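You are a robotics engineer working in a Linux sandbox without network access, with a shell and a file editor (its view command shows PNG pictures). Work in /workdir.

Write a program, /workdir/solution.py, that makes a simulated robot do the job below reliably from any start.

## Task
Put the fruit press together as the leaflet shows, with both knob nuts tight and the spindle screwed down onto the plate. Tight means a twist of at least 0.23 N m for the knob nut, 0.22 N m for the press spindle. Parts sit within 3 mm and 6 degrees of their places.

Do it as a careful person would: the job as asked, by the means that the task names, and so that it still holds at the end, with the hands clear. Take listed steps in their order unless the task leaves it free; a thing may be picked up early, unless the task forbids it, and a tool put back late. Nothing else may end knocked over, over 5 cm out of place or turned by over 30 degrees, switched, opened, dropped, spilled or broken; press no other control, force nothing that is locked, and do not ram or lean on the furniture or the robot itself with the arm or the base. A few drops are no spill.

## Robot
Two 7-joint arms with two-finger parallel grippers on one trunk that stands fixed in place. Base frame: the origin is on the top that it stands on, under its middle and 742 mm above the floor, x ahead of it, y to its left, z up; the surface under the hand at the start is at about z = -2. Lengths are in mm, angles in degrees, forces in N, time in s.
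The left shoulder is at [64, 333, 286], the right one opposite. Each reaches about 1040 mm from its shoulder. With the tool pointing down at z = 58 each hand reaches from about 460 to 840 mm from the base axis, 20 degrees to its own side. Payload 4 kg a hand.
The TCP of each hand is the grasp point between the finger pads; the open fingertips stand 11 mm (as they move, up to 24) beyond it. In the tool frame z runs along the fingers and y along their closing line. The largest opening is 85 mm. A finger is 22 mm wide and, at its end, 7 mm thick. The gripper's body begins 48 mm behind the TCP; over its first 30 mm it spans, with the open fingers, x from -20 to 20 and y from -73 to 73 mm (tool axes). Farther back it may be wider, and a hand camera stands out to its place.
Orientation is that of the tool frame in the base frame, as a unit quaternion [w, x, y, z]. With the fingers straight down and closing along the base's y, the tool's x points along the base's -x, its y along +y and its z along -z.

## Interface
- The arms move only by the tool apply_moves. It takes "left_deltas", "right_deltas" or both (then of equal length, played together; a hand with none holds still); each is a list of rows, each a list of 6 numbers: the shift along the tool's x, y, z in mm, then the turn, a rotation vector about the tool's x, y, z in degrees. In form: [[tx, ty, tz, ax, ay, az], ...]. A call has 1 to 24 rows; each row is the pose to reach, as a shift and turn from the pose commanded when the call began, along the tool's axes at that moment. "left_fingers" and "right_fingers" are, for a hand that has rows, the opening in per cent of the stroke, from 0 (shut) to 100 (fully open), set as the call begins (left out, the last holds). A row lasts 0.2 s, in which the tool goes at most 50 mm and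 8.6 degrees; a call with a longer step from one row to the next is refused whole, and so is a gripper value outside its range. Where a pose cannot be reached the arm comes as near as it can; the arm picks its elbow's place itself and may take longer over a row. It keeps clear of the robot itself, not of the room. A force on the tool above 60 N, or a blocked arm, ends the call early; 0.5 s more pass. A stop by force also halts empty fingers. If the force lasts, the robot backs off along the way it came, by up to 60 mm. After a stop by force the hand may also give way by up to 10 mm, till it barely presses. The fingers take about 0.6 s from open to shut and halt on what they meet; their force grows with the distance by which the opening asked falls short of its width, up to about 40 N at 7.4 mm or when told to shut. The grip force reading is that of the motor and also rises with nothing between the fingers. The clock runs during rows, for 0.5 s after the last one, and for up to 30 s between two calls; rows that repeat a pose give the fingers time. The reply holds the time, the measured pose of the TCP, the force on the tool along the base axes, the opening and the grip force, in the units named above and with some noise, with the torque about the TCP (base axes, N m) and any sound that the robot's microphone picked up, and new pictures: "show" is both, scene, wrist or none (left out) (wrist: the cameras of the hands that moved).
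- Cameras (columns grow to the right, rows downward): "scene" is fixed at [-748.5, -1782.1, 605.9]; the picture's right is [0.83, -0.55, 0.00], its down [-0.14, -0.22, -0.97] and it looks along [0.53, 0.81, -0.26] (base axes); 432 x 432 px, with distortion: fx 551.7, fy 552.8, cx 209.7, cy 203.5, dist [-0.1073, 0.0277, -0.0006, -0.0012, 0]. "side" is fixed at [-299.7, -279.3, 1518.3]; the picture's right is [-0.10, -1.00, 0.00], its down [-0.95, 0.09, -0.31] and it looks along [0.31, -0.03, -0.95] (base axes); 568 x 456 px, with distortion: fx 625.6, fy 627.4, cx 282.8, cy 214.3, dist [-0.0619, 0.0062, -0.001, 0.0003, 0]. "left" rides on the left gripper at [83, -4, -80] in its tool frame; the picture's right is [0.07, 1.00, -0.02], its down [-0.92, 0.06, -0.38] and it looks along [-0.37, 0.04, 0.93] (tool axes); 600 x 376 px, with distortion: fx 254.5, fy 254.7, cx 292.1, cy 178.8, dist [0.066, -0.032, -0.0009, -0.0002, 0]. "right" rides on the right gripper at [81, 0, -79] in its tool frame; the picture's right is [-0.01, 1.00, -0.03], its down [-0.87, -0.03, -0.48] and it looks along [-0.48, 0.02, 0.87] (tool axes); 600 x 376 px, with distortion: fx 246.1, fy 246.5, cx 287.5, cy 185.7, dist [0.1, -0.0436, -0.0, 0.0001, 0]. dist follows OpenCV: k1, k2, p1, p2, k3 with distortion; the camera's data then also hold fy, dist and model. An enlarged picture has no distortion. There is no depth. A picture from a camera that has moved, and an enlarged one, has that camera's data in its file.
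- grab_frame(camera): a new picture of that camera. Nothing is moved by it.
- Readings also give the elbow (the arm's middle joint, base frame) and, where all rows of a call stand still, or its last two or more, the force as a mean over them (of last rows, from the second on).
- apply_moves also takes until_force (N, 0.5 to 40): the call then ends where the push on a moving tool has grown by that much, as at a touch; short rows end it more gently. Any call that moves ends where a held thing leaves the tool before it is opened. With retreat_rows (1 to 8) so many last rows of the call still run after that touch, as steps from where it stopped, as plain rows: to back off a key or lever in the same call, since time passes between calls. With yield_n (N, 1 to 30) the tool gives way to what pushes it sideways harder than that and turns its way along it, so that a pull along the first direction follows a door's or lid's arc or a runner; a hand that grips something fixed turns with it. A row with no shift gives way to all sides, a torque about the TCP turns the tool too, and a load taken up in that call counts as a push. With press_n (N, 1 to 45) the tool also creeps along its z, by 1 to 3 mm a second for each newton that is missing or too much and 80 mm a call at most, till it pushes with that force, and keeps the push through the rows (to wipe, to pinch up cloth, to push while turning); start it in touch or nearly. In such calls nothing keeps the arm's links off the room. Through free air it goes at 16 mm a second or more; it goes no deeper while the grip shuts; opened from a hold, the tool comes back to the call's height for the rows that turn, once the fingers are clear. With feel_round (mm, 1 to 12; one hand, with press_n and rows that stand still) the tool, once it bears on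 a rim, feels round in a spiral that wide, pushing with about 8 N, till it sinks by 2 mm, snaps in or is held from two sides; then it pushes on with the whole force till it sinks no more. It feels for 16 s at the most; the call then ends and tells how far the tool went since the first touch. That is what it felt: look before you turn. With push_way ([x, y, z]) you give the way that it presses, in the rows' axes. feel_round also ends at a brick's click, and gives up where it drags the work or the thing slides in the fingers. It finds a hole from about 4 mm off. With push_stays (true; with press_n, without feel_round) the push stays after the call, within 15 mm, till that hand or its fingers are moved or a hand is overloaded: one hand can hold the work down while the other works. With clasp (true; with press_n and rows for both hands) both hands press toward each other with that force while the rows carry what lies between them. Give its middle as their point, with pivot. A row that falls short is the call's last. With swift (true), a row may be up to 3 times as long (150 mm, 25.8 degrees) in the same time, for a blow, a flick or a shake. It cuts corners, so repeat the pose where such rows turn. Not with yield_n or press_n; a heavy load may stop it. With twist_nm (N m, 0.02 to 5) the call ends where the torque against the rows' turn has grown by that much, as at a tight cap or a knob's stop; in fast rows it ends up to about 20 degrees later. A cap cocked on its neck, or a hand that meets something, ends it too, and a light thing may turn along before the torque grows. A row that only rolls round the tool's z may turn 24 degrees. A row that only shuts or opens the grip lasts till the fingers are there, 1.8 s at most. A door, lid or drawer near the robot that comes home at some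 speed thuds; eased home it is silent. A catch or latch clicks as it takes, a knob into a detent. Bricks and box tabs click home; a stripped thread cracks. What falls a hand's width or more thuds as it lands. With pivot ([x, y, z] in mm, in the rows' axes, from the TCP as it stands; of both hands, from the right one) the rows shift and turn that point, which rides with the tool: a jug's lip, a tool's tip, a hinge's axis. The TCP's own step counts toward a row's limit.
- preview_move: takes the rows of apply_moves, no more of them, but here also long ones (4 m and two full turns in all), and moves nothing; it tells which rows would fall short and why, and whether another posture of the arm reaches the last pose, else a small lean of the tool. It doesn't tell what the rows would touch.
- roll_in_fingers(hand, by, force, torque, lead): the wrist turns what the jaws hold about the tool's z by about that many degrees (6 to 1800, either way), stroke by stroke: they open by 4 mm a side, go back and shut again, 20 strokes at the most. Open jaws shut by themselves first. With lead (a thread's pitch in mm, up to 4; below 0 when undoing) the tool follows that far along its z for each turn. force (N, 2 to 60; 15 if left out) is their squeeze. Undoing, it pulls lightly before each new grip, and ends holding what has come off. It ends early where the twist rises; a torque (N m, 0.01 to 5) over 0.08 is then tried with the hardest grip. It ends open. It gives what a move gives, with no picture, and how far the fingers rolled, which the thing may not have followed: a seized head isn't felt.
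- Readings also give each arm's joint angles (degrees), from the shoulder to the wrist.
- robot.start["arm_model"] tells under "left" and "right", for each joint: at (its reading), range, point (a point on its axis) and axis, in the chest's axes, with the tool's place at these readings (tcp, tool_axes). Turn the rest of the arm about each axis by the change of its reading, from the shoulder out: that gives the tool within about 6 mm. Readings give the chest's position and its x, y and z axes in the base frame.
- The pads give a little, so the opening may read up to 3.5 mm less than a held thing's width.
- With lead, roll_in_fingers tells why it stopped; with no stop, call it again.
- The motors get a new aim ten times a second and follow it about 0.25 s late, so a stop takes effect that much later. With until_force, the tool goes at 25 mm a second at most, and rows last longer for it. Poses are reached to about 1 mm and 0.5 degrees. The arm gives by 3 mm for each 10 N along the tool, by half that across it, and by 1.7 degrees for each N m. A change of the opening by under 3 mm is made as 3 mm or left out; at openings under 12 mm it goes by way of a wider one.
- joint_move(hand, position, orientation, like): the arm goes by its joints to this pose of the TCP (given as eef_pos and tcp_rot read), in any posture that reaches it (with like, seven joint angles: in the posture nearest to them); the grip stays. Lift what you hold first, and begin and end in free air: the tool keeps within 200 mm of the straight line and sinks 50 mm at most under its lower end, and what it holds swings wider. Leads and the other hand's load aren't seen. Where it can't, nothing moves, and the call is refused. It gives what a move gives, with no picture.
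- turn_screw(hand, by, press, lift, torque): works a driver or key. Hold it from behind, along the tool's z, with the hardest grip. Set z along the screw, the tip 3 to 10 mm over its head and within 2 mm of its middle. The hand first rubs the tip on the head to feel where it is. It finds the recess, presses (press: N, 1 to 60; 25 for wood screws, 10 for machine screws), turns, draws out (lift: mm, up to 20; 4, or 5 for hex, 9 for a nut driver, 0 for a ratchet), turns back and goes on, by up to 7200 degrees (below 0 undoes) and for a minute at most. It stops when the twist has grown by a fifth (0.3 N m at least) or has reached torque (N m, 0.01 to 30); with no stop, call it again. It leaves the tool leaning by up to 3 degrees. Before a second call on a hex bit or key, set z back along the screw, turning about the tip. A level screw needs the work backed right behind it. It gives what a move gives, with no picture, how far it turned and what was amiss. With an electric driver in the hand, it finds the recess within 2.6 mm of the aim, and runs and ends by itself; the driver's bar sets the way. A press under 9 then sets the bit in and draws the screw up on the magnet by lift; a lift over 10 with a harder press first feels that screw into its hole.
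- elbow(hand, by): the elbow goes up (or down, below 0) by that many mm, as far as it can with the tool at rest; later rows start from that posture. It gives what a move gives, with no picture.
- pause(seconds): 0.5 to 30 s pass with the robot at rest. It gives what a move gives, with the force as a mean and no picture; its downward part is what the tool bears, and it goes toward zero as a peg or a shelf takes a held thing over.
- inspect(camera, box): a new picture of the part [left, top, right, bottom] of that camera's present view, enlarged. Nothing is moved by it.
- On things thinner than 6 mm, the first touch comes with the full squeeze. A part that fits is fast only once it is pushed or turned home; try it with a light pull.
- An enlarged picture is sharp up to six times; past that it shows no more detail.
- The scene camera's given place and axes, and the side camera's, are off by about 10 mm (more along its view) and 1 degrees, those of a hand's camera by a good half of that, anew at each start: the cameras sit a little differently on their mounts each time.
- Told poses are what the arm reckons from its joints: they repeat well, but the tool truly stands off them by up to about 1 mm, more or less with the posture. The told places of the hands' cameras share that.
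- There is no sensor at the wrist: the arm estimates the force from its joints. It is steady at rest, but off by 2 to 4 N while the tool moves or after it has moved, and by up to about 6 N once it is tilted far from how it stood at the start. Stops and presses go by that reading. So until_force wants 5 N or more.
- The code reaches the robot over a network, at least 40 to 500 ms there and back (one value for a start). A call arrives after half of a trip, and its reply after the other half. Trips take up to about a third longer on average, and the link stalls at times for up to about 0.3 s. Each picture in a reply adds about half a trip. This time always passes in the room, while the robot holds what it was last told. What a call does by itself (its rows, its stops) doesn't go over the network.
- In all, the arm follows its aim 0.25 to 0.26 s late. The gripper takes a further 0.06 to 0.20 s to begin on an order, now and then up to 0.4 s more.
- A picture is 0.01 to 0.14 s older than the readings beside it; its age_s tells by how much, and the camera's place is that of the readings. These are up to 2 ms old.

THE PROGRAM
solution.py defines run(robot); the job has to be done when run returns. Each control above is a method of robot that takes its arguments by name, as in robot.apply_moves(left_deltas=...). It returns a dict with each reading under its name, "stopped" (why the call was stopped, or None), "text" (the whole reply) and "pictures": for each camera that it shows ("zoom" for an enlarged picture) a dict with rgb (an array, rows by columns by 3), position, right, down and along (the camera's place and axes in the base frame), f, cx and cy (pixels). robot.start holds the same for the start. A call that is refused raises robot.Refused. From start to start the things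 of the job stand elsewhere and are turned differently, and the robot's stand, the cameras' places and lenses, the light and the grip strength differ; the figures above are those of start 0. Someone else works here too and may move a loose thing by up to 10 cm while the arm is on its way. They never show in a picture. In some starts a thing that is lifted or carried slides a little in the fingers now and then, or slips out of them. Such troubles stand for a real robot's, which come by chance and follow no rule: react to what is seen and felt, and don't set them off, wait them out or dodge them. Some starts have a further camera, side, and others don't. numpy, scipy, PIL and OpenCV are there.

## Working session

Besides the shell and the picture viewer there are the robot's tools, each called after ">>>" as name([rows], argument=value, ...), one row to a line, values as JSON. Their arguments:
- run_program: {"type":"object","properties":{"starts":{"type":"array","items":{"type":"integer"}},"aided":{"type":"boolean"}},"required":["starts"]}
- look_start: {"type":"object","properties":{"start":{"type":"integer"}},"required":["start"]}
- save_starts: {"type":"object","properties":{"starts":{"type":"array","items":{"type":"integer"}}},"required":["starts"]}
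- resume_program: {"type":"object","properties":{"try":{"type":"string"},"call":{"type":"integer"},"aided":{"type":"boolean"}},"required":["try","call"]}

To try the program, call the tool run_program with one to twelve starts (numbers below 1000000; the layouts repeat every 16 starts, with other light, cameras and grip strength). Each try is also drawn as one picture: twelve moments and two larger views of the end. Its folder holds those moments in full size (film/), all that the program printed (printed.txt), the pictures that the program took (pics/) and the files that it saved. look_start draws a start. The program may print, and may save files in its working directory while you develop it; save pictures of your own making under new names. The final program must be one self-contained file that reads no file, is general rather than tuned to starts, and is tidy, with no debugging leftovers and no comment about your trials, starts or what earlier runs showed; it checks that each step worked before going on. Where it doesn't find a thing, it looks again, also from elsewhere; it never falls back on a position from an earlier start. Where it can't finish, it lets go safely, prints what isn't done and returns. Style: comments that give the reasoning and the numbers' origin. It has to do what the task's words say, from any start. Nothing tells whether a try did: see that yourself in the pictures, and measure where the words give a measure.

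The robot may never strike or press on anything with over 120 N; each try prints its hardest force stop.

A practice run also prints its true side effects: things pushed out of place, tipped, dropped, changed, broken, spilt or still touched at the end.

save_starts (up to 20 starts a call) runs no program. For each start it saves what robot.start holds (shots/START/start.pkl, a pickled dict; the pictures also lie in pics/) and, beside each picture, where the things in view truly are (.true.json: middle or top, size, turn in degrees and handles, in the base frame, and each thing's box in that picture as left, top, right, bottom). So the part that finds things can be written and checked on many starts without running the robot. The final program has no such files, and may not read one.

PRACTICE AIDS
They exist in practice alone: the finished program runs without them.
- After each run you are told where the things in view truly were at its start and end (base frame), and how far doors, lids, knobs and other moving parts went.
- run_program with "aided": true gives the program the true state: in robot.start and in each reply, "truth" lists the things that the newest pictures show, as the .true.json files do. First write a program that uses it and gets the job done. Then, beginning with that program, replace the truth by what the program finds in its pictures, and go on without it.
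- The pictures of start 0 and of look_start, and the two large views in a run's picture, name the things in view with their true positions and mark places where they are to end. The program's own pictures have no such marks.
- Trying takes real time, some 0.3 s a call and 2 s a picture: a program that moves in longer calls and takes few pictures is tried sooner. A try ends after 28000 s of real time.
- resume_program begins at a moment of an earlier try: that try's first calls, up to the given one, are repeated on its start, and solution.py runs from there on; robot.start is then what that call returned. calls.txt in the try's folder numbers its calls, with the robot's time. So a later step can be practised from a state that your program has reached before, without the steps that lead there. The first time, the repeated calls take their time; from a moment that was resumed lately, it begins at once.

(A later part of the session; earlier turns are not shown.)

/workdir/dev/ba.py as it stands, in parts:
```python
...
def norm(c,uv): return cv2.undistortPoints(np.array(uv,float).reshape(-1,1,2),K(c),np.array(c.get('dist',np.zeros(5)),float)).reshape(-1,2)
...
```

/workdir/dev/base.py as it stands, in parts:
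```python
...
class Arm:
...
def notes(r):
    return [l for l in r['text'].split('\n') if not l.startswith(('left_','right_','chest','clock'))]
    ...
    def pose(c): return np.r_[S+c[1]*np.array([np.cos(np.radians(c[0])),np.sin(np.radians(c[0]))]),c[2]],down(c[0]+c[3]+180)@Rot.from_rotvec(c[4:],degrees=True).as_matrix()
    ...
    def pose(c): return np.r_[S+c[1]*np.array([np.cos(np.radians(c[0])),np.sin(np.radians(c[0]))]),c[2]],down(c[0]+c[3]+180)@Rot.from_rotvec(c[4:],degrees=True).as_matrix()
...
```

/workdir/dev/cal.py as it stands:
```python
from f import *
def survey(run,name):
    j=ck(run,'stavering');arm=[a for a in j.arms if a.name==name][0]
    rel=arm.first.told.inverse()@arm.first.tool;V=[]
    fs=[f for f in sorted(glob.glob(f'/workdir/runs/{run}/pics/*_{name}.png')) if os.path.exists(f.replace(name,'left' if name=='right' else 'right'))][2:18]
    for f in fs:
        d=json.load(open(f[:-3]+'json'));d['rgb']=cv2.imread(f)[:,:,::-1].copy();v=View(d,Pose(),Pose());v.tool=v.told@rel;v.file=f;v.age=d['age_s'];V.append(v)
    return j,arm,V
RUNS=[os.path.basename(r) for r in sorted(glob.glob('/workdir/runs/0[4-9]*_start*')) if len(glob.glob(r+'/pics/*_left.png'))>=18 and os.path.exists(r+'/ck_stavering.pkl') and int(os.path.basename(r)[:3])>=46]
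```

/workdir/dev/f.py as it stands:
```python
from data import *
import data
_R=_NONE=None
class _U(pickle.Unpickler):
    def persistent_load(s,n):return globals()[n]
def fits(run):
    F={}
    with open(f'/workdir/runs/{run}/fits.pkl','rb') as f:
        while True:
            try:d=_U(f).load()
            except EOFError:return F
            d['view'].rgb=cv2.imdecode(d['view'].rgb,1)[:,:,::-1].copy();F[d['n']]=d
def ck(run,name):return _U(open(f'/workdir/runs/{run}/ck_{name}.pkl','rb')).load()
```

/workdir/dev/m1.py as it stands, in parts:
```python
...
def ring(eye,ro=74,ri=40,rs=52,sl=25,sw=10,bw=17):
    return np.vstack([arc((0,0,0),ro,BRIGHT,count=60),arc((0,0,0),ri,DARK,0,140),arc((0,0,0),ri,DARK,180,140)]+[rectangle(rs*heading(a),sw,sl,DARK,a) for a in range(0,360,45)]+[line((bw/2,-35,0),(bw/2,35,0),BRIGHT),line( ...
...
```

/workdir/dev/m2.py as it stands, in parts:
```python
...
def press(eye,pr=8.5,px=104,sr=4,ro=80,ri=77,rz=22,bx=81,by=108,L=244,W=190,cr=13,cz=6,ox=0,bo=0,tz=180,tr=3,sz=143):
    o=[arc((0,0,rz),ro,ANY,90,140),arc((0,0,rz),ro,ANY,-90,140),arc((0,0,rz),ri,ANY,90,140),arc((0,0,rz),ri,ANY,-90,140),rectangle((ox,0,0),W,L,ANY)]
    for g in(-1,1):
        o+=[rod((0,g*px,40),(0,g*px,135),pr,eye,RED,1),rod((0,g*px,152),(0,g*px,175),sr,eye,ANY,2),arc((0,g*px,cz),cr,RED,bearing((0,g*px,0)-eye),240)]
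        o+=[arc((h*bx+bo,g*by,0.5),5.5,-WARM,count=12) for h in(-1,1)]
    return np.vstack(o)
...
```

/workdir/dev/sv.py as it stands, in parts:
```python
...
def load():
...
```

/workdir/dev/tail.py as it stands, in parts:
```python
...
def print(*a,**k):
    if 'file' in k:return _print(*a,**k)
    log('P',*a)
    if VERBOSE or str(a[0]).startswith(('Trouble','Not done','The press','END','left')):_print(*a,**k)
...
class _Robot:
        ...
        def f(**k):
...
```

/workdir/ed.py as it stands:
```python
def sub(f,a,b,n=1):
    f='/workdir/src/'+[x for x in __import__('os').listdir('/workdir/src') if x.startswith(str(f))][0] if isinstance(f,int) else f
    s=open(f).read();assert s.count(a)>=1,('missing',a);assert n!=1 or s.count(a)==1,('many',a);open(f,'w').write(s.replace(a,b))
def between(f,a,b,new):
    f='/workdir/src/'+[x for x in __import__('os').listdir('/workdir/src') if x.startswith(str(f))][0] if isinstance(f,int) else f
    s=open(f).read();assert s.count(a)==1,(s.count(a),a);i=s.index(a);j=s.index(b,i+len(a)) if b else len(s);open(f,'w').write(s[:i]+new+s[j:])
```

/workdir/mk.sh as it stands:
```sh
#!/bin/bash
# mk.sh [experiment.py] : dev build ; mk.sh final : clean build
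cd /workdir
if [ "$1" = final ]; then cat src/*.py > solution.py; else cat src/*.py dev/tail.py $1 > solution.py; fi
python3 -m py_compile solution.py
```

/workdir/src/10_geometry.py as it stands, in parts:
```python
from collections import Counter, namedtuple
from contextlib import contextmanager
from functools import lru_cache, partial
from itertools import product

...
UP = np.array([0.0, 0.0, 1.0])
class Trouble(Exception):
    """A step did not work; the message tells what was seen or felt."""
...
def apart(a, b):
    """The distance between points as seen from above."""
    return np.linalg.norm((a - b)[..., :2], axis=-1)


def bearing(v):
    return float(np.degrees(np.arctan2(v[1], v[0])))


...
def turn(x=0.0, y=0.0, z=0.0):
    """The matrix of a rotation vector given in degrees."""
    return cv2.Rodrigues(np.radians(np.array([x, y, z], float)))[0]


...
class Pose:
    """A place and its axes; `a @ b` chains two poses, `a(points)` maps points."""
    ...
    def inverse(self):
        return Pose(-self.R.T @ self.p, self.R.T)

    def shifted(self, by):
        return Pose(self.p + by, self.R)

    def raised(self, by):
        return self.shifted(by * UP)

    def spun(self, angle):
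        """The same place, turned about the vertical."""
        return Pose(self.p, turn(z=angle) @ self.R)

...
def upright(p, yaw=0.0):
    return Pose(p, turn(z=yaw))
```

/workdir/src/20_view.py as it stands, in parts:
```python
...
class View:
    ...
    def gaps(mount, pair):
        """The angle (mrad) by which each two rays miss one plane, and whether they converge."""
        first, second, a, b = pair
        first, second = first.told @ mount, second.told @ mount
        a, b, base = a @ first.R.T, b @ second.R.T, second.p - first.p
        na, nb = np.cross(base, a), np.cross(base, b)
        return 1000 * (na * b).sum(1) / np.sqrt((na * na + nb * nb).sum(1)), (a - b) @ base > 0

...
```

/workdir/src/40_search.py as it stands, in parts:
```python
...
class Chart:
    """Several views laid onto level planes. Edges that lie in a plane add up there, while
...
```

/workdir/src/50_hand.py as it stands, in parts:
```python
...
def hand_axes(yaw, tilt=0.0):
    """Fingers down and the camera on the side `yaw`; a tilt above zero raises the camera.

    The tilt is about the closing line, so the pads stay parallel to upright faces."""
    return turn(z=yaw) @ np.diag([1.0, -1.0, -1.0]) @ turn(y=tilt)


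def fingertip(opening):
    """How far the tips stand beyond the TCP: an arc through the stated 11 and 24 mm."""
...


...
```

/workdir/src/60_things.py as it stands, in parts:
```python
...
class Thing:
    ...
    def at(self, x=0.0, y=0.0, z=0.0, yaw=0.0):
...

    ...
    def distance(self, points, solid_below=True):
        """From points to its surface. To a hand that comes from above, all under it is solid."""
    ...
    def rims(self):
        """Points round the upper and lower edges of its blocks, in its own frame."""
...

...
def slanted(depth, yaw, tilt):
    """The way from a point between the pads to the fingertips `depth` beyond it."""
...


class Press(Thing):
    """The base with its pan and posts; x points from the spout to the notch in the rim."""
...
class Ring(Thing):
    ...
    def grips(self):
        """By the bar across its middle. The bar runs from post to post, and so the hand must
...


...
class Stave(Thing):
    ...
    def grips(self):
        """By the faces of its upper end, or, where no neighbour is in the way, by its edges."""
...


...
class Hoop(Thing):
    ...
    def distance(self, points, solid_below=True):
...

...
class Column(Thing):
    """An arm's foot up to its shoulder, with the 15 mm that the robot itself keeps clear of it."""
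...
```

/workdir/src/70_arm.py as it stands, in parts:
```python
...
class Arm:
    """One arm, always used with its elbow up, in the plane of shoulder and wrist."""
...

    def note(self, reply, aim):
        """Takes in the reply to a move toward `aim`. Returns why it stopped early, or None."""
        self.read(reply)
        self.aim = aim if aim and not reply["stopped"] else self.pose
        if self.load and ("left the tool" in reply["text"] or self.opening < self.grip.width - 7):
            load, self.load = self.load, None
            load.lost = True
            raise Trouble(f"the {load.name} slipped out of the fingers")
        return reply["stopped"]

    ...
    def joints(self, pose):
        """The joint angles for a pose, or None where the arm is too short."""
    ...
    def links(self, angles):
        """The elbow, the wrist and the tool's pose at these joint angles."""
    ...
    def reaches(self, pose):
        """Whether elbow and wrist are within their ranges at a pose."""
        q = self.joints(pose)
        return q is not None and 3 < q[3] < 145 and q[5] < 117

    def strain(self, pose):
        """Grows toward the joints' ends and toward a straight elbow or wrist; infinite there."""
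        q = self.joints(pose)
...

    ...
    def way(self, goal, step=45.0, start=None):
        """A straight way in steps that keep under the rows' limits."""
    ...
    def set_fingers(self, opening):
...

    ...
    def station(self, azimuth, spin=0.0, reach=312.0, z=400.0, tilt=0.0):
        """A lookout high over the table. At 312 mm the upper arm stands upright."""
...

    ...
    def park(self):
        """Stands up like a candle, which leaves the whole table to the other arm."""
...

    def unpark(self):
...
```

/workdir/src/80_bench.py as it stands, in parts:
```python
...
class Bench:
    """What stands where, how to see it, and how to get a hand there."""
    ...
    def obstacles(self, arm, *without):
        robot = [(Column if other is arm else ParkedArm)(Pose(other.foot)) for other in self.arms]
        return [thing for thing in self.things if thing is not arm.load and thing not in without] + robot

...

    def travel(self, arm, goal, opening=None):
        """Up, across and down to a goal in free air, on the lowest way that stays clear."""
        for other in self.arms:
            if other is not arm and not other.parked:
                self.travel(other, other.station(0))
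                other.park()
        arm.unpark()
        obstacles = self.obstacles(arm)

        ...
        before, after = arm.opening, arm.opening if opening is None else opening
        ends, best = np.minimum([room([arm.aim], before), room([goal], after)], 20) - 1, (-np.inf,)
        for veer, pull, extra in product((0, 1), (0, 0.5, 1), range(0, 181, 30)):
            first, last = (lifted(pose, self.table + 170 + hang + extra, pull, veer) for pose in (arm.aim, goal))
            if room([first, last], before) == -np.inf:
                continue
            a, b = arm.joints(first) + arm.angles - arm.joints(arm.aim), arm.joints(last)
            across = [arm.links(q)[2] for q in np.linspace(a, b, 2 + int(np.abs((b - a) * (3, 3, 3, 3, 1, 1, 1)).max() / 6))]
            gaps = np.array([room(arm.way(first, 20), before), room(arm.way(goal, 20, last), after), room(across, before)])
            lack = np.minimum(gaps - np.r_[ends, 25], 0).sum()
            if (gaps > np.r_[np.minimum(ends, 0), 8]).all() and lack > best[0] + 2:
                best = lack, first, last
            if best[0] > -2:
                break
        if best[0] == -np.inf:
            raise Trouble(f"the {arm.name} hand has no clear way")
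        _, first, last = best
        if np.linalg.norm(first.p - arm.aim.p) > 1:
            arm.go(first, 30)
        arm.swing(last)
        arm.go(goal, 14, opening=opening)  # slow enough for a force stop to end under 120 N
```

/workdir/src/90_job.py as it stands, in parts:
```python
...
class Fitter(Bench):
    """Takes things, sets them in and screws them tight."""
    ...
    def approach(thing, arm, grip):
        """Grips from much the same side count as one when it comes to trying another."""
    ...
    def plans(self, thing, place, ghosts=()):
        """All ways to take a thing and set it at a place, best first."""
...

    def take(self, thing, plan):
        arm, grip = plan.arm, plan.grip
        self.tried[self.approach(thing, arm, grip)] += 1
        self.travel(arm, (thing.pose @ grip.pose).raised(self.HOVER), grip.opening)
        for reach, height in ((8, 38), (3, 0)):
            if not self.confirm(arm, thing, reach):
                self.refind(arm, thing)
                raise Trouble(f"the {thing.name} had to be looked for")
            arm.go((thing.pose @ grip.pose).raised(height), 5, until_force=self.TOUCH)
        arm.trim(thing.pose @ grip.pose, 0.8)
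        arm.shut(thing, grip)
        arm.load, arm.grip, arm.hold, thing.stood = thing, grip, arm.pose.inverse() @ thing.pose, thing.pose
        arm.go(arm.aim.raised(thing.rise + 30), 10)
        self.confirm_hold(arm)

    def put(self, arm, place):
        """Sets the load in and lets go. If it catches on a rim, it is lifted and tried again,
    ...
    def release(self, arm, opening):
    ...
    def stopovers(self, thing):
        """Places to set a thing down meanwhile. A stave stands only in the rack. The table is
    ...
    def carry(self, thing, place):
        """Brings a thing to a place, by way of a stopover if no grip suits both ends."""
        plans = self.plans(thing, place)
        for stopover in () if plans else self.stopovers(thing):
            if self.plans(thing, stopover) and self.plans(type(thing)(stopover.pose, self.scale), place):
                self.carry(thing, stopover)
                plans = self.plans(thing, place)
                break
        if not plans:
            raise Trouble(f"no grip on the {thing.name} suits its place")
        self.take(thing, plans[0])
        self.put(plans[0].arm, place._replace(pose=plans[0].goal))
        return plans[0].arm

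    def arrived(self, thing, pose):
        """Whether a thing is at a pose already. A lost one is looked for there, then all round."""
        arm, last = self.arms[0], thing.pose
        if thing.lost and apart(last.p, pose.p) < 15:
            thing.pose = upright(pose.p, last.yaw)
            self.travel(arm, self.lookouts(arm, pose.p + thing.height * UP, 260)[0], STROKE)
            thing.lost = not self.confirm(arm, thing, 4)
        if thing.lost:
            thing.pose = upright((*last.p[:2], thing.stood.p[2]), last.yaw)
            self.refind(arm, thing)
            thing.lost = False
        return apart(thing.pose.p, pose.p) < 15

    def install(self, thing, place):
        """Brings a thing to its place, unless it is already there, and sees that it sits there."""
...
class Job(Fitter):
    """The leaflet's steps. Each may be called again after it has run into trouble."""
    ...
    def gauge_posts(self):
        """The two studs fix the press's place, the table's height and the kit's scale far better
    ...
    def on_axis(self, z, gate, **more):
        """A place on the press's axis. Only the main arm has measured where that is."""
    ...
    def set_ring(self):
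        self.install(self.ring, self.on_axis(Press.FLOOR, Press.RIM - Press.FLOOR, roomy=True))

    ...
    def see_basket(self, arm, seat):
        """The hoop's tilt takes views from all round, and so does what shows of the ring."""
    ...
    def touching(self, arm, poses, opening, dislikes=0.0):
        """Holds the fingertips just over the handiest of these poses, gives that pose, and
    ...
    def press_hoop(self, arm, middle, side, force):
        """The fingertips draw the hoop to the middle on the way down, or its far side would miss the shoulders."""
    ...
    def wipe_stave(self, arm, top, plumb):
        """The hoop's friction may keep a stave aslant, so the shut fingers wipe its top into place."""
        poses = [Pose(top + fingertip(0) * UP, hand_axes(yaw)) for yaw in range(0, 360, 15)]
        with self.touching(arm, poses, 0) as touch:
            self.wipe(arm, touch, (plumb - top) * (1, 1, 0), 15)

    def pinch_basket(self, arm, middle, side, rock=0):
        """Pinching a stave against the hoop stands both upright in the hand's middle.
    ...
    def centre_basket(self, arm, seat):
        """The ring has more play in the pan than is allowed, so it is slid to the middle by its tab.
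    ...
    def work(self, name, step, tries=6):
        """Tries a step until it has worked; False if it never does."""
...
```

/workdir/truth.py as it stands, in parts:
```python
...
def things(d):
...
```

```bash
cd /workdir/dev && cat > mock.py <<'E'
from cal import *
import copy,data,builtins
G=data.__dict__
G['print']=lambda *a,**k:None
BASE={}
for n in RUNS:BASE.setdefault(int(n.split('start')[1])%16,n)
def place(a,p):
    q=a.joints(p)
    if q is None or not a.reaches(p):raise Trouble('MOCK unreachable')
    if abs(q[6])>175:raise Trouble('MOCK q7')
    a.pose=a.aim=p;a.angles=q
    if a.load:a.load.pose=p@a.hold
def follow(a,poses,opening=None,**k):
    if opening is not None:a.opening=min(opening,85)
    for p in poses[::3]+poses[-1:]:place(a,p)
Arm.follow=follow
def swing(a,g):a.pose=a.aim=g;a.angles=a.joints(g);a.load and setattr(a.load,'pose',g@a.hold)
Arm.swing=swing
Arm.trim=lambda a,g,w=0:place(a,g)
Arm.shut=lambda a,t,g:setattr(a,'opening',g.width)
Arm.zoom=lambda *a:object()
def measure(s,arm,thing,spread,reach,frame=None,guesses=None,stances=(None,),fine=0):
    for st in stances:
        if st:arm.go(st,25)
    return thing.pose,1.0
Bench.measure=measure
Bench.visible=lambda *a:np.zeros((20,9))
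G['settle']=lambda tr,V,sp,r:(np.zeros(len(sp)),[0]*len(V));G['weakest']=lambda *a:1
def sink(s,arm,pl):place(arm,pl.pose.raised(pl.short)@arm.hold.inverse());return True
def catch(s,arm,pl):
    for a in range(0,pl.stroke+1,20):place(arm,pl.pose.spun(-a)@arm.hold.inverse())
    return True
Fitter.sink,Fitter.catch=sink,catch
def tighten(s,thing,seat):
    arm=s.arms[0];grip=min(thing.grips(), key=lambda grip: (grip.cost, abs(grip.pose.yaw)))
    thing.pose=upright(seat.p,bearing(thing.pose.p-arm.foot)+90);s.travel(arm,(thing.pose@grip.pose).raised(38),grip.opening)
    for a in range(0,181,30):
        place(arm,thing.pose.spun(-a)@grip.pose)
        g=s.gaps(arm,arm.pose,grip.opening,[o for o in s.obstacles(arm,thing) if not isinstance(o,(Press,Beam))])
        if g.min()<3:s.notes.append(f'tighten gap {g.min():.0f}')
    s.release(arm,grip.opening)
Fitter.tighten=tighten
def true_basket(s,lee):
    arm=s.arms[0];seat=s.press.at(z=Press.FLOOR+s.SHOULDERS);s.see_basket(arm,seat)
    if lee>1:return
    R=s.rng
    s.press_hoop(arm,seat,R.uniform(0,360),24);s.pinch_basket(arm,seat,R.uniform(0,360));s.centre_basket(arm,seat)
    top=s.staves[R.integers(8)].pose(s.staves[0].height*UP);s.wipe_stave(arm,top,top+1);s.see_basket(arm,seat)
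Job.true_basket=true_basket
_take=Fitter.take
def take(s,t,p):
    if p.arm is not s.arms[0]:s.notes.append('helper')
    if p.cost>25:s.notes.append(f'{t.name} cost {p.cost:.0f}')
    _take(s,t,p)
Fitter.take=take
_so=Fitter.stopovers
def so(s,t):s.notes.append('stopover '+t.name);return _so(s,t)
Fitter.stopovers=so
def gap(a,b):return min(a.distance(b.pose(b.rims())*(1,1,0)+a.pose.p[2]*UP).min(),b.distance(a.pose(a.rims())*(1,1,0)+b.pose.p[2]*UP).min())
class R:Refused=ZeroDivisionError
def layout(seed):
    rng=np.random.default_rng(seed);j=ck(BASE[seed%16],'stavering');j.rng=rng;j.notes=[];j.robot=R
    j.chart=Chart([],(-160,-950),(900,950))
    free=[t for t in j.things if isinstance(t,(Ring,Beam,Plate,Hoop,Rack,Block,Nut,Leaflet))]
    kids={t:[o for o in j.things if isinstance(t,Rack) and isinstance(o,Stave) or isinstance(t,Block) and isinstance(o,Spindle)] for t in free}
    fixed=[j.things[0]]+[Column(Pose(a.foot)) for a in j.arms]
    def move(t,d,yaw):
        M=Pose(t.pose.p+d,turn(z=yaw))@Pose(t.pose.p).inverse()
        for o in [t]+kids.get(t,[])+(j.studs if t is j.press else []):o.pose=M@o.pose
    def ok(t):
        return all(gap(t,o)>(-5 if o in fixed else 25 if not isinstance(o,Leaflet) and not isinstance(t,Leaflet) else 0) for o in free+fixed+[j.press] if o is not t) and t.pose.p[0]>-30
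    if seed>=16:
        for t in [j.press]+list(rng.permutation(free)):
            for _ in range(12):
                k=0.4 if isinstance(t,(Press,Leaflet)) else 1
                d,yaw=np.r_[rng.uniform(-70,70,2),0]*k,rng.uniform(-30,30)*k;move(t,d,yaw)
                if ok(t):break
                move(t,-d,-yaw)
    j.spread=[t.pose.p for t in j.things if not isinstance(t,(Pole,Leaflet))]
    a=j.arms[0];swing(a,a.station(0))
    return j,free,fixed
def go(seed):
    j,_,_=layout(seed);msgs=[]
    G['print']=lambda *a,**k:str(a[0]).startswith('Trouble') and msgs.append(a[0][13:])
    steps=[('posts',j.gauge_posts)]+j.steps()[1:]
    while steps and j.work(*steps[0],4):del steps[0]
    return j,steps,msgs
if __name__=='__main__':
    if sys.argv[1]=='gaps':
        for k in range(16):
            j,free,fixed=layout(k);A=free+[j.press];L=[t for t in A if isinstance(t,Leaflet)][0];A.remove(L)
            print(k,round(min(gap(a,b) for a in A for b in A if a is not b)),round(min(gap(a,b) for a in A for b in fixed)),round(min(gap(a,L) for a in A)),round(gap(j.press,L)),end=' | ')
    else:
        for seed in range(*map(int,sys.argv[1:])):
            t=time.time();j,steps,msgs=go(seed)
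            print(seed,'FAIL' if steps else 'ok',round(time.time()-t),dict(Counter(j.notes)) or '',dict(Counter(msgs)) or '',flush=True)
E
python3 mock.py gaps; echo; export OMP_NUM_THREADS=1 OPENBLAS_NUM_THREADS=1; (timeout 400 python3 mock.py 0 16 2 > o1.txt 2>&1 & timeout 400 python3 mock.py 1 16 2 > o2.txt 2>&1; wait); cat o1.txt o2.txt
```

```text
0 37 46 12 12 | 1 21 69 80 80 | 2 11 2 95 118 | 3 29 42 45 72 | 4 25 -1 32 63 | 5 34 17 9 9 | 6 0 25 57 114 | 7 21 17 49 49 | 8 38 26 41 41 | 9 28 31 43 43 | 10 43 35 42 42 | 11 26 3 24 24 | 12 24 10 82 112 | 13 -1 12 62 74 | 14 26 1 66 71 | 15 21 68 18 18 | 
Traceback (most recent call last):
  File "/workdir/dev/mock.py", line 95, in <module>
    t=time.time();j,steps,msgs=go(seed)
                               ~~^^^^^^
  File "/workdir/dev/mock.py", line 86, in go
    while steps and j.work(*steps[0],4):del steps[0]
                    ~~~~~~^^^^^^^^^^^^^
  File "src", line 1802, in work
  File "src", line 1579, in set_ring
  File "src", line 1445, in install
  File "src", line 1433, in arrived
AttributeError: 'Ring' object has no attribute 'lost'
Traceback (most recent call last):
  File "/workdir/dev/mock.py", line 95, in <module>
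    t=time.time();j,steps,msgs=go(seed)
                               ~~^^^^^^
  File "/workdir/dev/mock.py", line 86, in go
    while steps and j.work(*steps[0],4):del steps[0]
                    ~~~~~~^^^^^^^^^^^^^
  File "src", line 1802, in work
  File "src", line 1579, in set_ring
  File "src", line 1445, in install
  File "src", line 1433, in arrived
AttributeError: 'Ring' object has no attribute 'lost'
```

```bash
cd /workdir/dev && sed -i 's/^    j.chart=Chart/    for t in j.things:t.lost=False;t.stood=t.pose\n    j.chart=Chart/; s/^for n in RUNS:BASE/for n in RUNS[::-1]:BASE/' mock.py; export OMP_NUM_THREADS=1 OPENBLAS_NUM_THREADS=1; (timeout 560 python3 mock.py 0 16 2 > o1.txt 2>&1 & timeout 560 python3 mock.py 1 16 2 > o2.txt 2>&1; wait); cat o1.txt o2.txt | tail -30
```

```text
Traceback (most recent call last):
  File "/workdir/dev/mock.py", line 96, in <module>
    t=time.time();j,steps,msgs=go(seed)
                               ~~^^^^^^
  File "/workdir/dev/mock.py", line 87, in go
    while steps and j.work(*steps[0],4):del steps[0]
                    ~~~~~~^^^^^^^^^^^^^
  File "src", line 1802, in work
  File "src", line 1790, in set_nut
  File "src", line 1787, in screw
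  File "/workdir/dev/mock.py", line 36, in tighten
    thing.pose=upright(seat.p,bearing(thing.pose.p-arm.foot)+90);s.travel(arm,(thing.pose@grip.pose).raised(38),grip.opening)
                       ^^^^^^
AttributeError: 'numpy.float64' object has no attribute 'p'
Traceback (most recent call last):
  File "/workdir/dev/mock.py", line 96, in <module>
    t=time.time();j,steps,msgs=go(seed)
                               ~~^^^^^^
  File "/workdir/dev/mock.py", line 87, in go
    while steps and j.work(*steps[0],4):del steps[0]
                    ~~~~~~^^^^^^^^^^^^^
  File "src", line 1802, in work
  File "src", line 1790, in set_nut
  File "src", line 1787, in screw
  File "/workdir/dev/mock.py", line 36, in tighten
    thing.pose=upright(seat.p,bearing(thing.pose.p-arm.foot)+90);s.travel(arm,(thing.pose@grip.pose).raised(38),grip.opening)
                       ^^^^^^
AttributeError: 'numpy.float64' object has no attribute 'p'
```

```bash
cd /workdir/dev && sed -i 's/thing.pose=upright(seat.p,/thing.pose=upright((*thing.pose.p[:2],seat),/' mock.py; export OMP_NUM_THREADS=1 OPENBLAS_NUM_THREADS=1; (timeout 560 python3 mock.py 0 16 2 > o1.txt 2>&1 & timeout 560 python3 mock.py 1 16 2 > o2.txt 2>&1; wait); cat o1.txt o2.txt | tail -30
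```

```text
0 ok 16  
2 ok 34  
4 ok 23 {'stopover cross beam': 1, 'helper': 1} 
6 ok 27  
8 ok 20  
10 ok 14  
12 ok 38 {'stopover cross beam': 3, 'helper': 3} {'the beam: MOCK q7': 2}
14 ok 20  
1 ok 28  
3 ok 25  
5 ok 17 {'helper': 1} 
7 ok 20  
9 ok 19  
11 ok 31 {'stopover stave ring': 1, 'helper': 2, 'stopover knob nut': 1} 
13 ok 20 {'stave cost 25': 1, 'helper': 2} 
15 ok 22  
```

```bash
cd /workdir && python3 - <<'E'
from ed import *
sub(70,"return q is not None and 3 < q[3] < 145 and q[5] < 117","return q is not None and 3 < q[3] < 145 and q[5] < 117 and abs(q[6]) < 172")
E
cd dev; export OMP_NUM_THREADS=1 OPENBLAS_NUM_THREADS=1; python3 mock.py 12 13;(timeout 1500 python3 mock.py 16 112 2 > o1.txt 2>&1 & timeout 1500 python3 mock.py 17 112 2 > o2.txt 2>&1; wait); cat o1.txt o2.txt | grep -c ok; cat o1.txt o2.txt | grep -E "FAIL|\} \{|  \{|Error"
```

```text
12 ok 38 {'stopover cross beam': 3, 'helper': 3} {'the beam: the left hand has no clear way': 2}
Still running in the background as job /tmp/bash_jobs.1000/0843d3c393b9 (pid 10746).
```

```bash
cd /workdir/dev; cat o1.txt o2.txt | grep -c ok; cat o1.txt o2.txt | grep -E "FAIL|\} \{|  \{|Error" | cut -c1-260; cat > t1.py <<'E'
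from mock import *
import traceback
np.set_printoptions(suppress=True,precision=0,linewidth=200)
_tr=Bench.travel;N=[0]
def tr(self,arm,goal,opening=None):
    try:return _tr(self,arm,goal,opening)
    except Trouble as e:
        N[0]+=1
        if N[0]>1:raise
        tb=e.__traceback__
        while tb.tb_next and tb.tb_frame.f_code.co_name!='travel':tb=tb.tb_next
        L=tb.tb_frame.f_locals;ob=L['obstacles']
        def room(poses,op):
            for i,p in enumerate(poses):
                if not arm.reaches(p):return 'unreach',i,arm.joints(p)
            Gs=np.array([self.gaps(arm,p,op,ob) for p in poses]);i,k=np.unravel_index(Gs.argmin(),Gs.shape)
            return round(Gs.min()),int(i),type((ob+[0])[k]).__name__
        builtins.print(e,arm.load and arm.load.name,arm.aim.p,arm.joints(arm.aim),room([arm.aim],L['before']),goal.p,arm.joints(goal),room([goal],L['after']))
        for veer,pull,extra in product((0,1),(0,.5),(0,120)):
            first,last=(L['lifted'](p,self.table+170+L['hang']+extra,pull,veer) for p in (arm.aim,goal))
            a,b=arm.joints(first),arm.joints(last)
            if a is None or b is None:continue
            ac=[arm.links(q)[2] for q in np.linspace(a,b,20)]
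            builtins.print(veer,pull,extra,first.p,last.p,room(arm.way(first,20),L['before']),room(arm.way(goal,20,last),L['after']),room(ac,L['before']))
        raise
Bench.travel=tr
for k in sys.argv[1:]:N[0]=0;go(int(k))
E
OMP_NUM_THREADS=1 python3 t1.py 12
```

```text
68
20 FAIL 40 {'stopover cross beam': 1, 'helper': 1} {'knob nut 2: the right hand has no clear way': 4}
48 FAIL 660 {'stopover stave ring': 4} {'the stave ring: no grip on the stave ring suits its place': 4}
31 ok 31 {'stopover knob nut': 3, 'helper': 3} {'knob nut 2: the left hand has no clear way': 2}
53 FAIL 32 {'stopover knob nut': 4, 'helper': 4, 'knob nut cost 43': 1, 'knob nut cost 47': 1, 'knob nut cost 51': 1, 'knob nut cost 55': 1} {'knob nut 2: the left hand has no clear way': 4}
107 FAIL 51 {'stopover stave ring': 1} {'knob nut 2: the right hand has no clear way': 4}
the left hand has no clear way None [372. 330. 400.] [-0. -0.  0. 90.  0. 90. -0.] (40, 0, 'Pole') [  90. -205.   92.] [ 87.  43.   0.  85.   0.  52. 144.] (13, 0, 'ParkedArm')
0 0 0 [372. 330. 400.] [  90. -205.  188.] (40, 0, 'Pole') (13, 0, 'ParkedArm') (7, 19, 'ParkedArm')
0 0 120 [372. 330. 400.] [  90. -205.  308.] (40, 0, 'Pole') (13, 0, 'ParkedArm') (7, 19, 'ParkedArm')
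0 0.5 0 [372. 330. 400.] [ 84. -93. 188.] (40, 0, 'Pole') (12, 0, 'Pole') (2, 19, 'Pole')
0 0.5 120 [372. 330. 400.] [ 84. -93. 308.] (40, 0, 'Pole') (8, 0, 'Pole') (2, 19, 'Pole')
1 0 0 [372. 330. 400.] [  90. -205.  188.] (40, 0, 'Pole') (13, 0, 'ParkedArm') (7, 19, 'ParkedArm')
1 0 120 [372. 330. 400.] [  90. -205.  308.] (40, 0, 'Pole') (13, 0, 'ParkedArm') (7, 19, 'ParkedArm')
1 0.5 0 [372. 330. 400.] [298. 189. 188.] (40, 0, 'Pole') ('unreach', 3, array([  46.,    9.,    0.,  125.,    0.,   45., -175.])) (5, 11, 'Leaflet')
1 0.5 120 [372. 330. 400.] [298. 189. 308.] (40, 0, 'Pole') ('unreach', 3, array([  45.,    0.,    0.,  113.,    0.,   67., -174.])) (38, 14, 'Leaflet')
```

```bash
cd /workdir && python3 - <<'E'
from ed import *
sub(80,'''            gaps = np.array([room(arm.way(first, 20), before), room(arm.way(goal, 20, last), after), room(across, before)])''','''            gaps = np.array([room(arm.way(first, 20), before), room(arm.way(goal, 20, last), after),
                             room(across, min(before, after))])''')
sub(80,'''        arm.swing(last)
        arm.go(goal, 14''','''        if after < before - 5:
            arm.set_fingers(after)
        arm.swing(last)
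        arm.go(goal, 14''')
E
cd dev; cat o1.txt o2.txt | grep -c ok; cat o1.txt o2.txt | grep -E "FAIL|\} \{|  \{|Error" | cut -c1-200 | grep -vE "^(20|48|31|53|107) "; sed -i 's/product((0,1),(0,.5),(0,120))/((0,0,0),(0,0,120),(0,.5,0),(1,0,60))/' t1.py; (OMP_NUM_THREADS=1 python3 t1.py 12 20 31 > o1.txt & OMP_NUM_THREADS=1 python3 t1.py 53 107 > o2.txt; wait); cat o1.txt o2.txt | sed -E 's/ +/ /g; s/\. / /g; s/array//g'
```

```text
68
the right hand has no clear way knob nut [25 84 80.] [ 89 43 -0 92 -9 64 -19.] (7, 0, 'Pole') [ 298 -160 246.] [ 54 9 -0 113 18 70 52.] (25, 0, 'Press')
0 0 0 [ 25 84 197.] [ 298 -160 246.] (6, 3, 'Pole') (25, 0, 'Press') (7, 0, 'Pole')
0 0 120 [ 25 84 317.] [ 298 -160 317.] (6, 3, 'Pole') (25, 3, 'Press') (7, 0, 'Pole')
0 0.5 0 [ 29 32 197.] [ 306 -155 246.] (-2, 6, 'Pole') (25, 0, 'Press') (-2, 0, 'Pole')
1 0 60 [ 25 84 257.] [ 298 -160 257.] (6, 3, 'Pole') (25, 0, 'Press') (7, 0, 'Pole')
the left hand has no clear way None [372 330 400.] [-0 -0 0 90 0 90 -0.] (40, 0, 'Pole') [-21 242 94.] [127 26 0 138 -3 46 -2.] (36, 0, 'Column')
0 0 0 [372 330 400.] [-21 242 189.] (40, 0, 'Pole') (36, 0, 'Column') (-39, 15, 'Pole')
0 0 120 [372 330 400.] [-21 242 309.] (40, 0, 'Pole') (36, 6, 'Column') (-26, 15, 'Pole')
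0 0.5 0 [372 330 400.] [-86 172 189.] (40, 0, 'Pole') (-24, 0, 'Pole') (-68, 17, 'Pole')
1 0 60 [372 330 400.] [-21 242 249.] (40, 0, 'Pole') (36, 0, 'Column') (-32, 15, 'Pole')
the left hand has no clear way knob nut [144 361 76.] [ -7 36 0 137 5 47 1.] (0, 0, 'Column') [ 469 -326 45.] [72 73 0 41 45 61 87.] (21, 0, 'Beam')
0 0 0 [144 361 190.] [ 469 -326 190.] (0, 0, 'Column') (21, 2, 'Beam') (-44, 12, 'Leaflet')
0 0 120 [144 361 310.] [ 456 -305 310.] (0, 0, 'Column') (12, 8, 'Beam') (0, 0, 'Column')
0 0.5 0 [248 401 190.] [ 347 -130 190.] (14, 0, 'Column') (-33, 8, 'Beam') (-15, 19, 'Beam')
1 0 60 [144 361 250.] [ 469 -326 250.] (0, 0, 'Column') (21, 5, 'Beam') (-23, 10, 'Leaflet')
the right hand has no clear way None [ 381 -127 269.] [ 32 12 -0 100 -0 68 -90.] (40, 0, 'Pole') [130 465 91.] [ 75 73 -0 27 -28 67 69.] (14, 0, 'ParkedArm')
0 0 0 [ 381 -127 269.] [127 440 187.] (40, 0, 'Pole') (-2, 0, 'ParkedArm') (-6, 19, 'ParkedArm')
0 0 120 [ 381 -127 307.] [125 414 307.] (40, 0, 'Pole') (-19, 0, 'ParkedArm') (-21, 19, 'ParkedArm')
0 0.5 0 [ 352 -145 269.] [108 223 187.] (40, 0, 'Pole') (-45, 4, 'ParkedArm') (12, 19, 'ParkedArm')
1 0 60 [ 381 -127 269.] [142 423 247.] (40, 0, 'Pole') (-1, 0, 'ParkedArm') (-1, 19, 'ParkedArm')
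```

```bash
cd /workdir && python3 - <<'E'
from ed import *
sub(10,"from contextlib import contextmanager\n","from contextlib import contextmanager\nfrom copy import copy\n")
sub(80,"(Column if other is arm else ParkedArm)","(Column if other.name == arm.name else ParkedArm)")
between(80,"    def travel(self",None,'''    def route(self, arm, goal, opening):
        """The two corners of the lowest clear way up, across and down to a goal, or None."""
        obstacles = self.obstacles(arm)

        def lifted(pose, height, pull, veer):
            """The pose at that height, drawn toward the lookout circle till the arm can hold it.
            Veering toward the circle's front takes it past the other arm."""
            home = arm.station((1 - veer) * bearing(pose.p - arm.foot), z=pose.p[2]).p - pose.p
            for share in np.linspace(pull, 1, 20):
                higher = pose.shifted(share * home).raised(max(0, height - pose.p[2]))
                if arm.strain(higher) < max(2.5, arm.strain(pose) + 0.1):
                    break
            return higher

        def room(poses, opening):
            if not all(map(arm.reaches, poses)):
                return -np.inf
            return min(self.gaps(arm, pose, opening, obstacles).min() for pose in poses)

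        # 170 mm passes over the crate, the funnel and whatever else isn't charted. The swing
        # across is less exact than the straight legs, so it keeps 25 mm off if it can.
        hang = -(arm.aim.R @ arm.hold.p)[2] if arm.load else 24
        ends = np.minimum([room([arm.aim], arm.opening), room([goal], opening)], 20) - 1
        best, least = None, np.inf
        for veer, pull, extra in product((0, 1), (0, 0.5, 1, 0.2), range(0, 181, 30)):
            first, last = (lifted(pose, self.table + 170 + hang + extra, pull, veer) for pose in (arm.aim, goal))
            if not (arm.reaches(first) and arm.reaches(last)):
                continue
            a, b = arm.joints(first) + arm.angles - arm.joints(arm.aim), arm.joints(last)
            across = [arm.links(q)[2] for q in np.linspace(a, b, 2 + int(np.abs((b - a) * (3, 3, 3, 3, 1, 1, 1)).max() / 6))]
            gaps = np.array([room(arm.way(first, 20), arm.opening), room(arm.way(goal, 20, last), opening),
                             room(across, min(arm.opening, opening))])
            if (gaps > np.minimum([*ends, max(ends.min(), 2)], (0, 0, 8))).all():
                lack = np.maximum(np.r_[ends, 25] - gaps, 0).sum()
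                if lack < least - 2:
                    best, least = (first, last), lack
            if least < 2:
                break
        return best

    def travel(self, arm, goal, opening=None):
        """Parks the other arm and takes a hand to a goal in free air."""
        for other in self.arms:
            if other is not arm and not other.parked:
                self.travel(other, other.station(0))
                other.park()
        arm.unpark()
        corners = self.route(arm, goal, arm.opening if opening is None else opening)
        if not corners:
            raise Trouble(f"the {arm.name} hand has no clear way")
        if np.linalg.norm(corners[0].p - arm.aim.p) > 1:
            arm.go(corners[0], 30)
        if opening is not None and opening < arm.opening - 5:
            arm.set_fingers(opening)
        arm.swing(corners[1])
        arm.go(goal, 14, opening=opening)  # slow enough for a force stop to end under 120 N


''')
sub(90,'''    def take(self, thing, plan):''','''    def choose(self, thing, place):
        """The best plan with a clear way to the thing and on to its place, or None."""
        checked = Counter()
        for plan in self.plans(thing, place):
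            side = self.approach(thing, plan.arm, plan.grip)
            checked[side] += 1
            if checked[side] > 2:
                continue
            double, start = copy(plan.arm), thing.pose @ plan.grip.pose
            double.imagine(double.station(0), plan.grip.opening)
            if self.route(double, start.raised(self.HOVER), plan.grip.opening):
                double.imagine(start.raised(thing.rise + 30), plan.grip.width, thing, plan.grip.pose.inverse())
                if self.route(double, plan.goal.raised(place.gate + 25) @ plan.grip.pose, plan.grip.width):
                    return plan
            self.tried[side] += 1
        return None

    def take(self, thing, plan):''')
between(90,'''        plans = self.plans(thing, place)
        for stopover''','''    def arrived''','''        plan = self.choose(thing, place)
        for stopover in () if plan else self.stopovers(thing):
            if self.choose(type(thing)(stopover.pose, self.scale), place) and self.choose(thing, stopover):
                self.carry(thing, stopover)
                plan = self.choose(thing, place)
                break
        if not plan:
            raise Trouble(f"no grip on the {thing.name} suits its place")
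        self.take(thing, plan)
        self.put(plan.arm, place._replace(pose=plan.goal))
        return plan.arm

''')
sub(70,'''    def note(self, reply, aim):''','''    def imagine(self, pose, opening, load=None, hold=None):
        """Gives a copy of the arm a state from which to plan."""
        self.aim, self.angles, self.opening, self.load, self.hold = pose, self.joints(pose), opening, load, hold

    def note(self, reply, aim):''')
E
cd dev; cat > t2.py <<'E'
from mock import *
j,_,_=layout(48);j.gauge_posts()
P=builtins.print
P(' '.join(f"{type(t).__name__[:3]}({t.pose.p[0]:.0f},{t.pose.p[1]:.0f},{t.pose.yaw:.0f})" for t in j.things if not isinstance(t,(Stave,Pole,Spindle))))
pl=j.on_axis(Press.FLOOR,Press.RIM-Press.FLOOR);a=j.arms[0];ob=j.obstacles(a,j.ring)
for g in j.ring.grips()[::5]:
    p=pl.pose@g.pose;gs=j.gaps(a,p,g.opening,ob);P(round(g.pose.yaw),round(g.cost*12),a.joints(p).round(),round(a.strain(p),1),gs.min().round(),type((ob+[0])[gs.argmin()]).__name__)
E
python3 t2.py | sed -E 's/ +/ /g; s/\. / /g'
```

```text
Pre(254,-290,-5) Rin(122,-818,-14) Bea(94,-119,164) Pla(335,117,12) Hoo(299,-78,21) Rac(170,-605,123) Blo(323,-516,-12) Nut(242,192,-19) Nut(213,269,-5) Lea(489,-206,1)
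90 20 [ 36 29 -0 142 35 27 15.] 3.5 -15.0 Press
90 15 [ 31 27 -0 145 35 21 19.] inf -14.0 Press
90 10 [ 26 25 -0 147 33 16 27.] inf -20.0 Press
90 5 [ 19 23 -0 149 25 11 40.] inf -18.0 Press
90 0 [ 12 23 -0 151 -0 7 73.] inf -10.0 Press
90 5 [ 3 23 -0 152 -48 7 129.] inf 0.0 Press
90 10 [ -5 24 -0 153 -71 11 161.] inf 5.0 Press
90 15 [-13 26 -0 153 -76 15 174.] inf -3.0 Press
90 20 [ -21 28 -0 152 -75 20 -179.] inf -14.0 Press
90 25 [ -28 31 -0 151 -72 24 -175.] inf -20.0 Press
-90 20 [-21 28 -0 152 -75 20 1.] inf -15.0 Press
-90 15 [-13 26 -0 153 -76 15 -6.] inf -14.0 Press
-90 10 [ -5 24 -0 153 -71 11 -19.] inf -20.0 Press
-90 5 [ 3 23 -0 152 -48 7 -51.] inf -18.0 Press
-90 0 [ 12 23 -0 151 -0 7 -107.] inf -10.0 Press
-90 5 [ 19 23 -0 149 25 11 -140.] inf 0.0 Press
-90 10 [ 26 25 -0 147 33 16 -153.] inf 5.0 Press
-90 15 [ 31 27 -0 145 35 21 -161.] inf -3.0 Press
-90 20 [ 36 29 -0 142 35 27 -165.] 5.5 -14.0 Press
-90 25 [ 40 32 -0 139 34 32 -168.] inf -20.0 Press
```

```bash
cd /workdir && python3 - <<'E'
from ed import *
sub(90,'''        self.install(self.ring, self.on_axis(Press.FLOOR, Press.RIM - Press.FLOOR, roomy=True))''','''        place = self.on_axis(Press.FLOOR, Press.RIM - Press.FLOOR, roomy=True)
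        self.install(self.ring, place._replace(arms=self.arms))  # the pan has play enough for either arm''')
E
cd dev; export OMP_NUM_THREADS=1 OPENBLAS_NUM_THREADS=1; (timeout 2300 python3 mock.py 0 160 2 > o1.txt 2>&1 & timeout 2300 python3 mock.py 1 160 2 > o2.txt 2>&1; wait); cat o1.txt o2.txt | grep -c ok; cat o1.txt o2.txt | grep -E "FAIL|\} \{|  \{|Error"
```

```text
Still running in the background as job /tmp/bash_jobs.1000/c01a5eac72fb (pid 11139).
```

```bash
cd /workdir/dev; cat /tmp/bash_jobs.1000/c01a5eac72fb/stdout | cut -c1-240; cat o1.txt o2.txt | wc -l; cat o1.txt o2.txt | awk '$1<16' | grep "{"; cat o1.txt o2.txt | grep -oE "stopover [a-z ]+|tighten gap|cost [3-9][0-9]" | sort | uniq -c
```

```text
157
48 ok 37 {'stopover stave ring': 1, 'helper': 1} {'the hoop: the hand has no room over the press': 1}
144 ok 16  {'the hoop: the hand has no room over the press': 1}
157
4 ok 31 {'stopover cross beam': 1, 'helper': 1} 
12 ok 46 {'stopover cross beam': 1, 'helper': 1} 
5 ok 19 {'helper': 1} 
11 ok 33 {'stopover stave ring': 1, 'helper': 2, 'stopover knob nut': 1} 
13 ok 22 {'stave cost 25': 1, 'helper': 2} 
      1 cost 47
      8 stopover cross beam
      5 stopover knob nut
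      3 stopover stave
     11 stopover stave ring
```

```bash
cd /workdir && python3 - <<'E'
from ed import *
sub(90,'''        poses = [Pose(top + fingertip(0) * UP, hand_axes(yaw)) for yaw in range(0, 360, 15)]
        with self.touching(arm, poses, 0) as touch:''','''        poses = [Pose(top - slanted(fingertip(0), yaw, tilt), hand_axes(yaw, tilt))
                 for yaw, tilt in product(range(0, 360, 15), (0, -15, 15))]
        with self.touching(arm, poses, 0, [180 - pose.lean for pose in poses]) as touch:''')
E
cd dev; cat > t2.py <<'E'
from mock import *
import traceback
_h=Job.handiest
def h(s,*a,**k):
    try:return _h(s,*a,**k)
    except Trouble:builtins.print([f.name for f in traceback.extract_stack()[-5:-1]],round(apart(s.press.pose.p,s.arms[0].foot)));raise
Job.handiest=h
for k in sys.argv[1:]:builtins.print(go(int(k))[1:])
E
export OMP_NUM_THREADS=1; python3 t2.py 48 & python3 t2.py 144; wait; cd ..; ./mk.sh
```

```text
([], [])
['work', 'set_hoop', 'true_basket', 'centre_basket'] 198
([], [])
```

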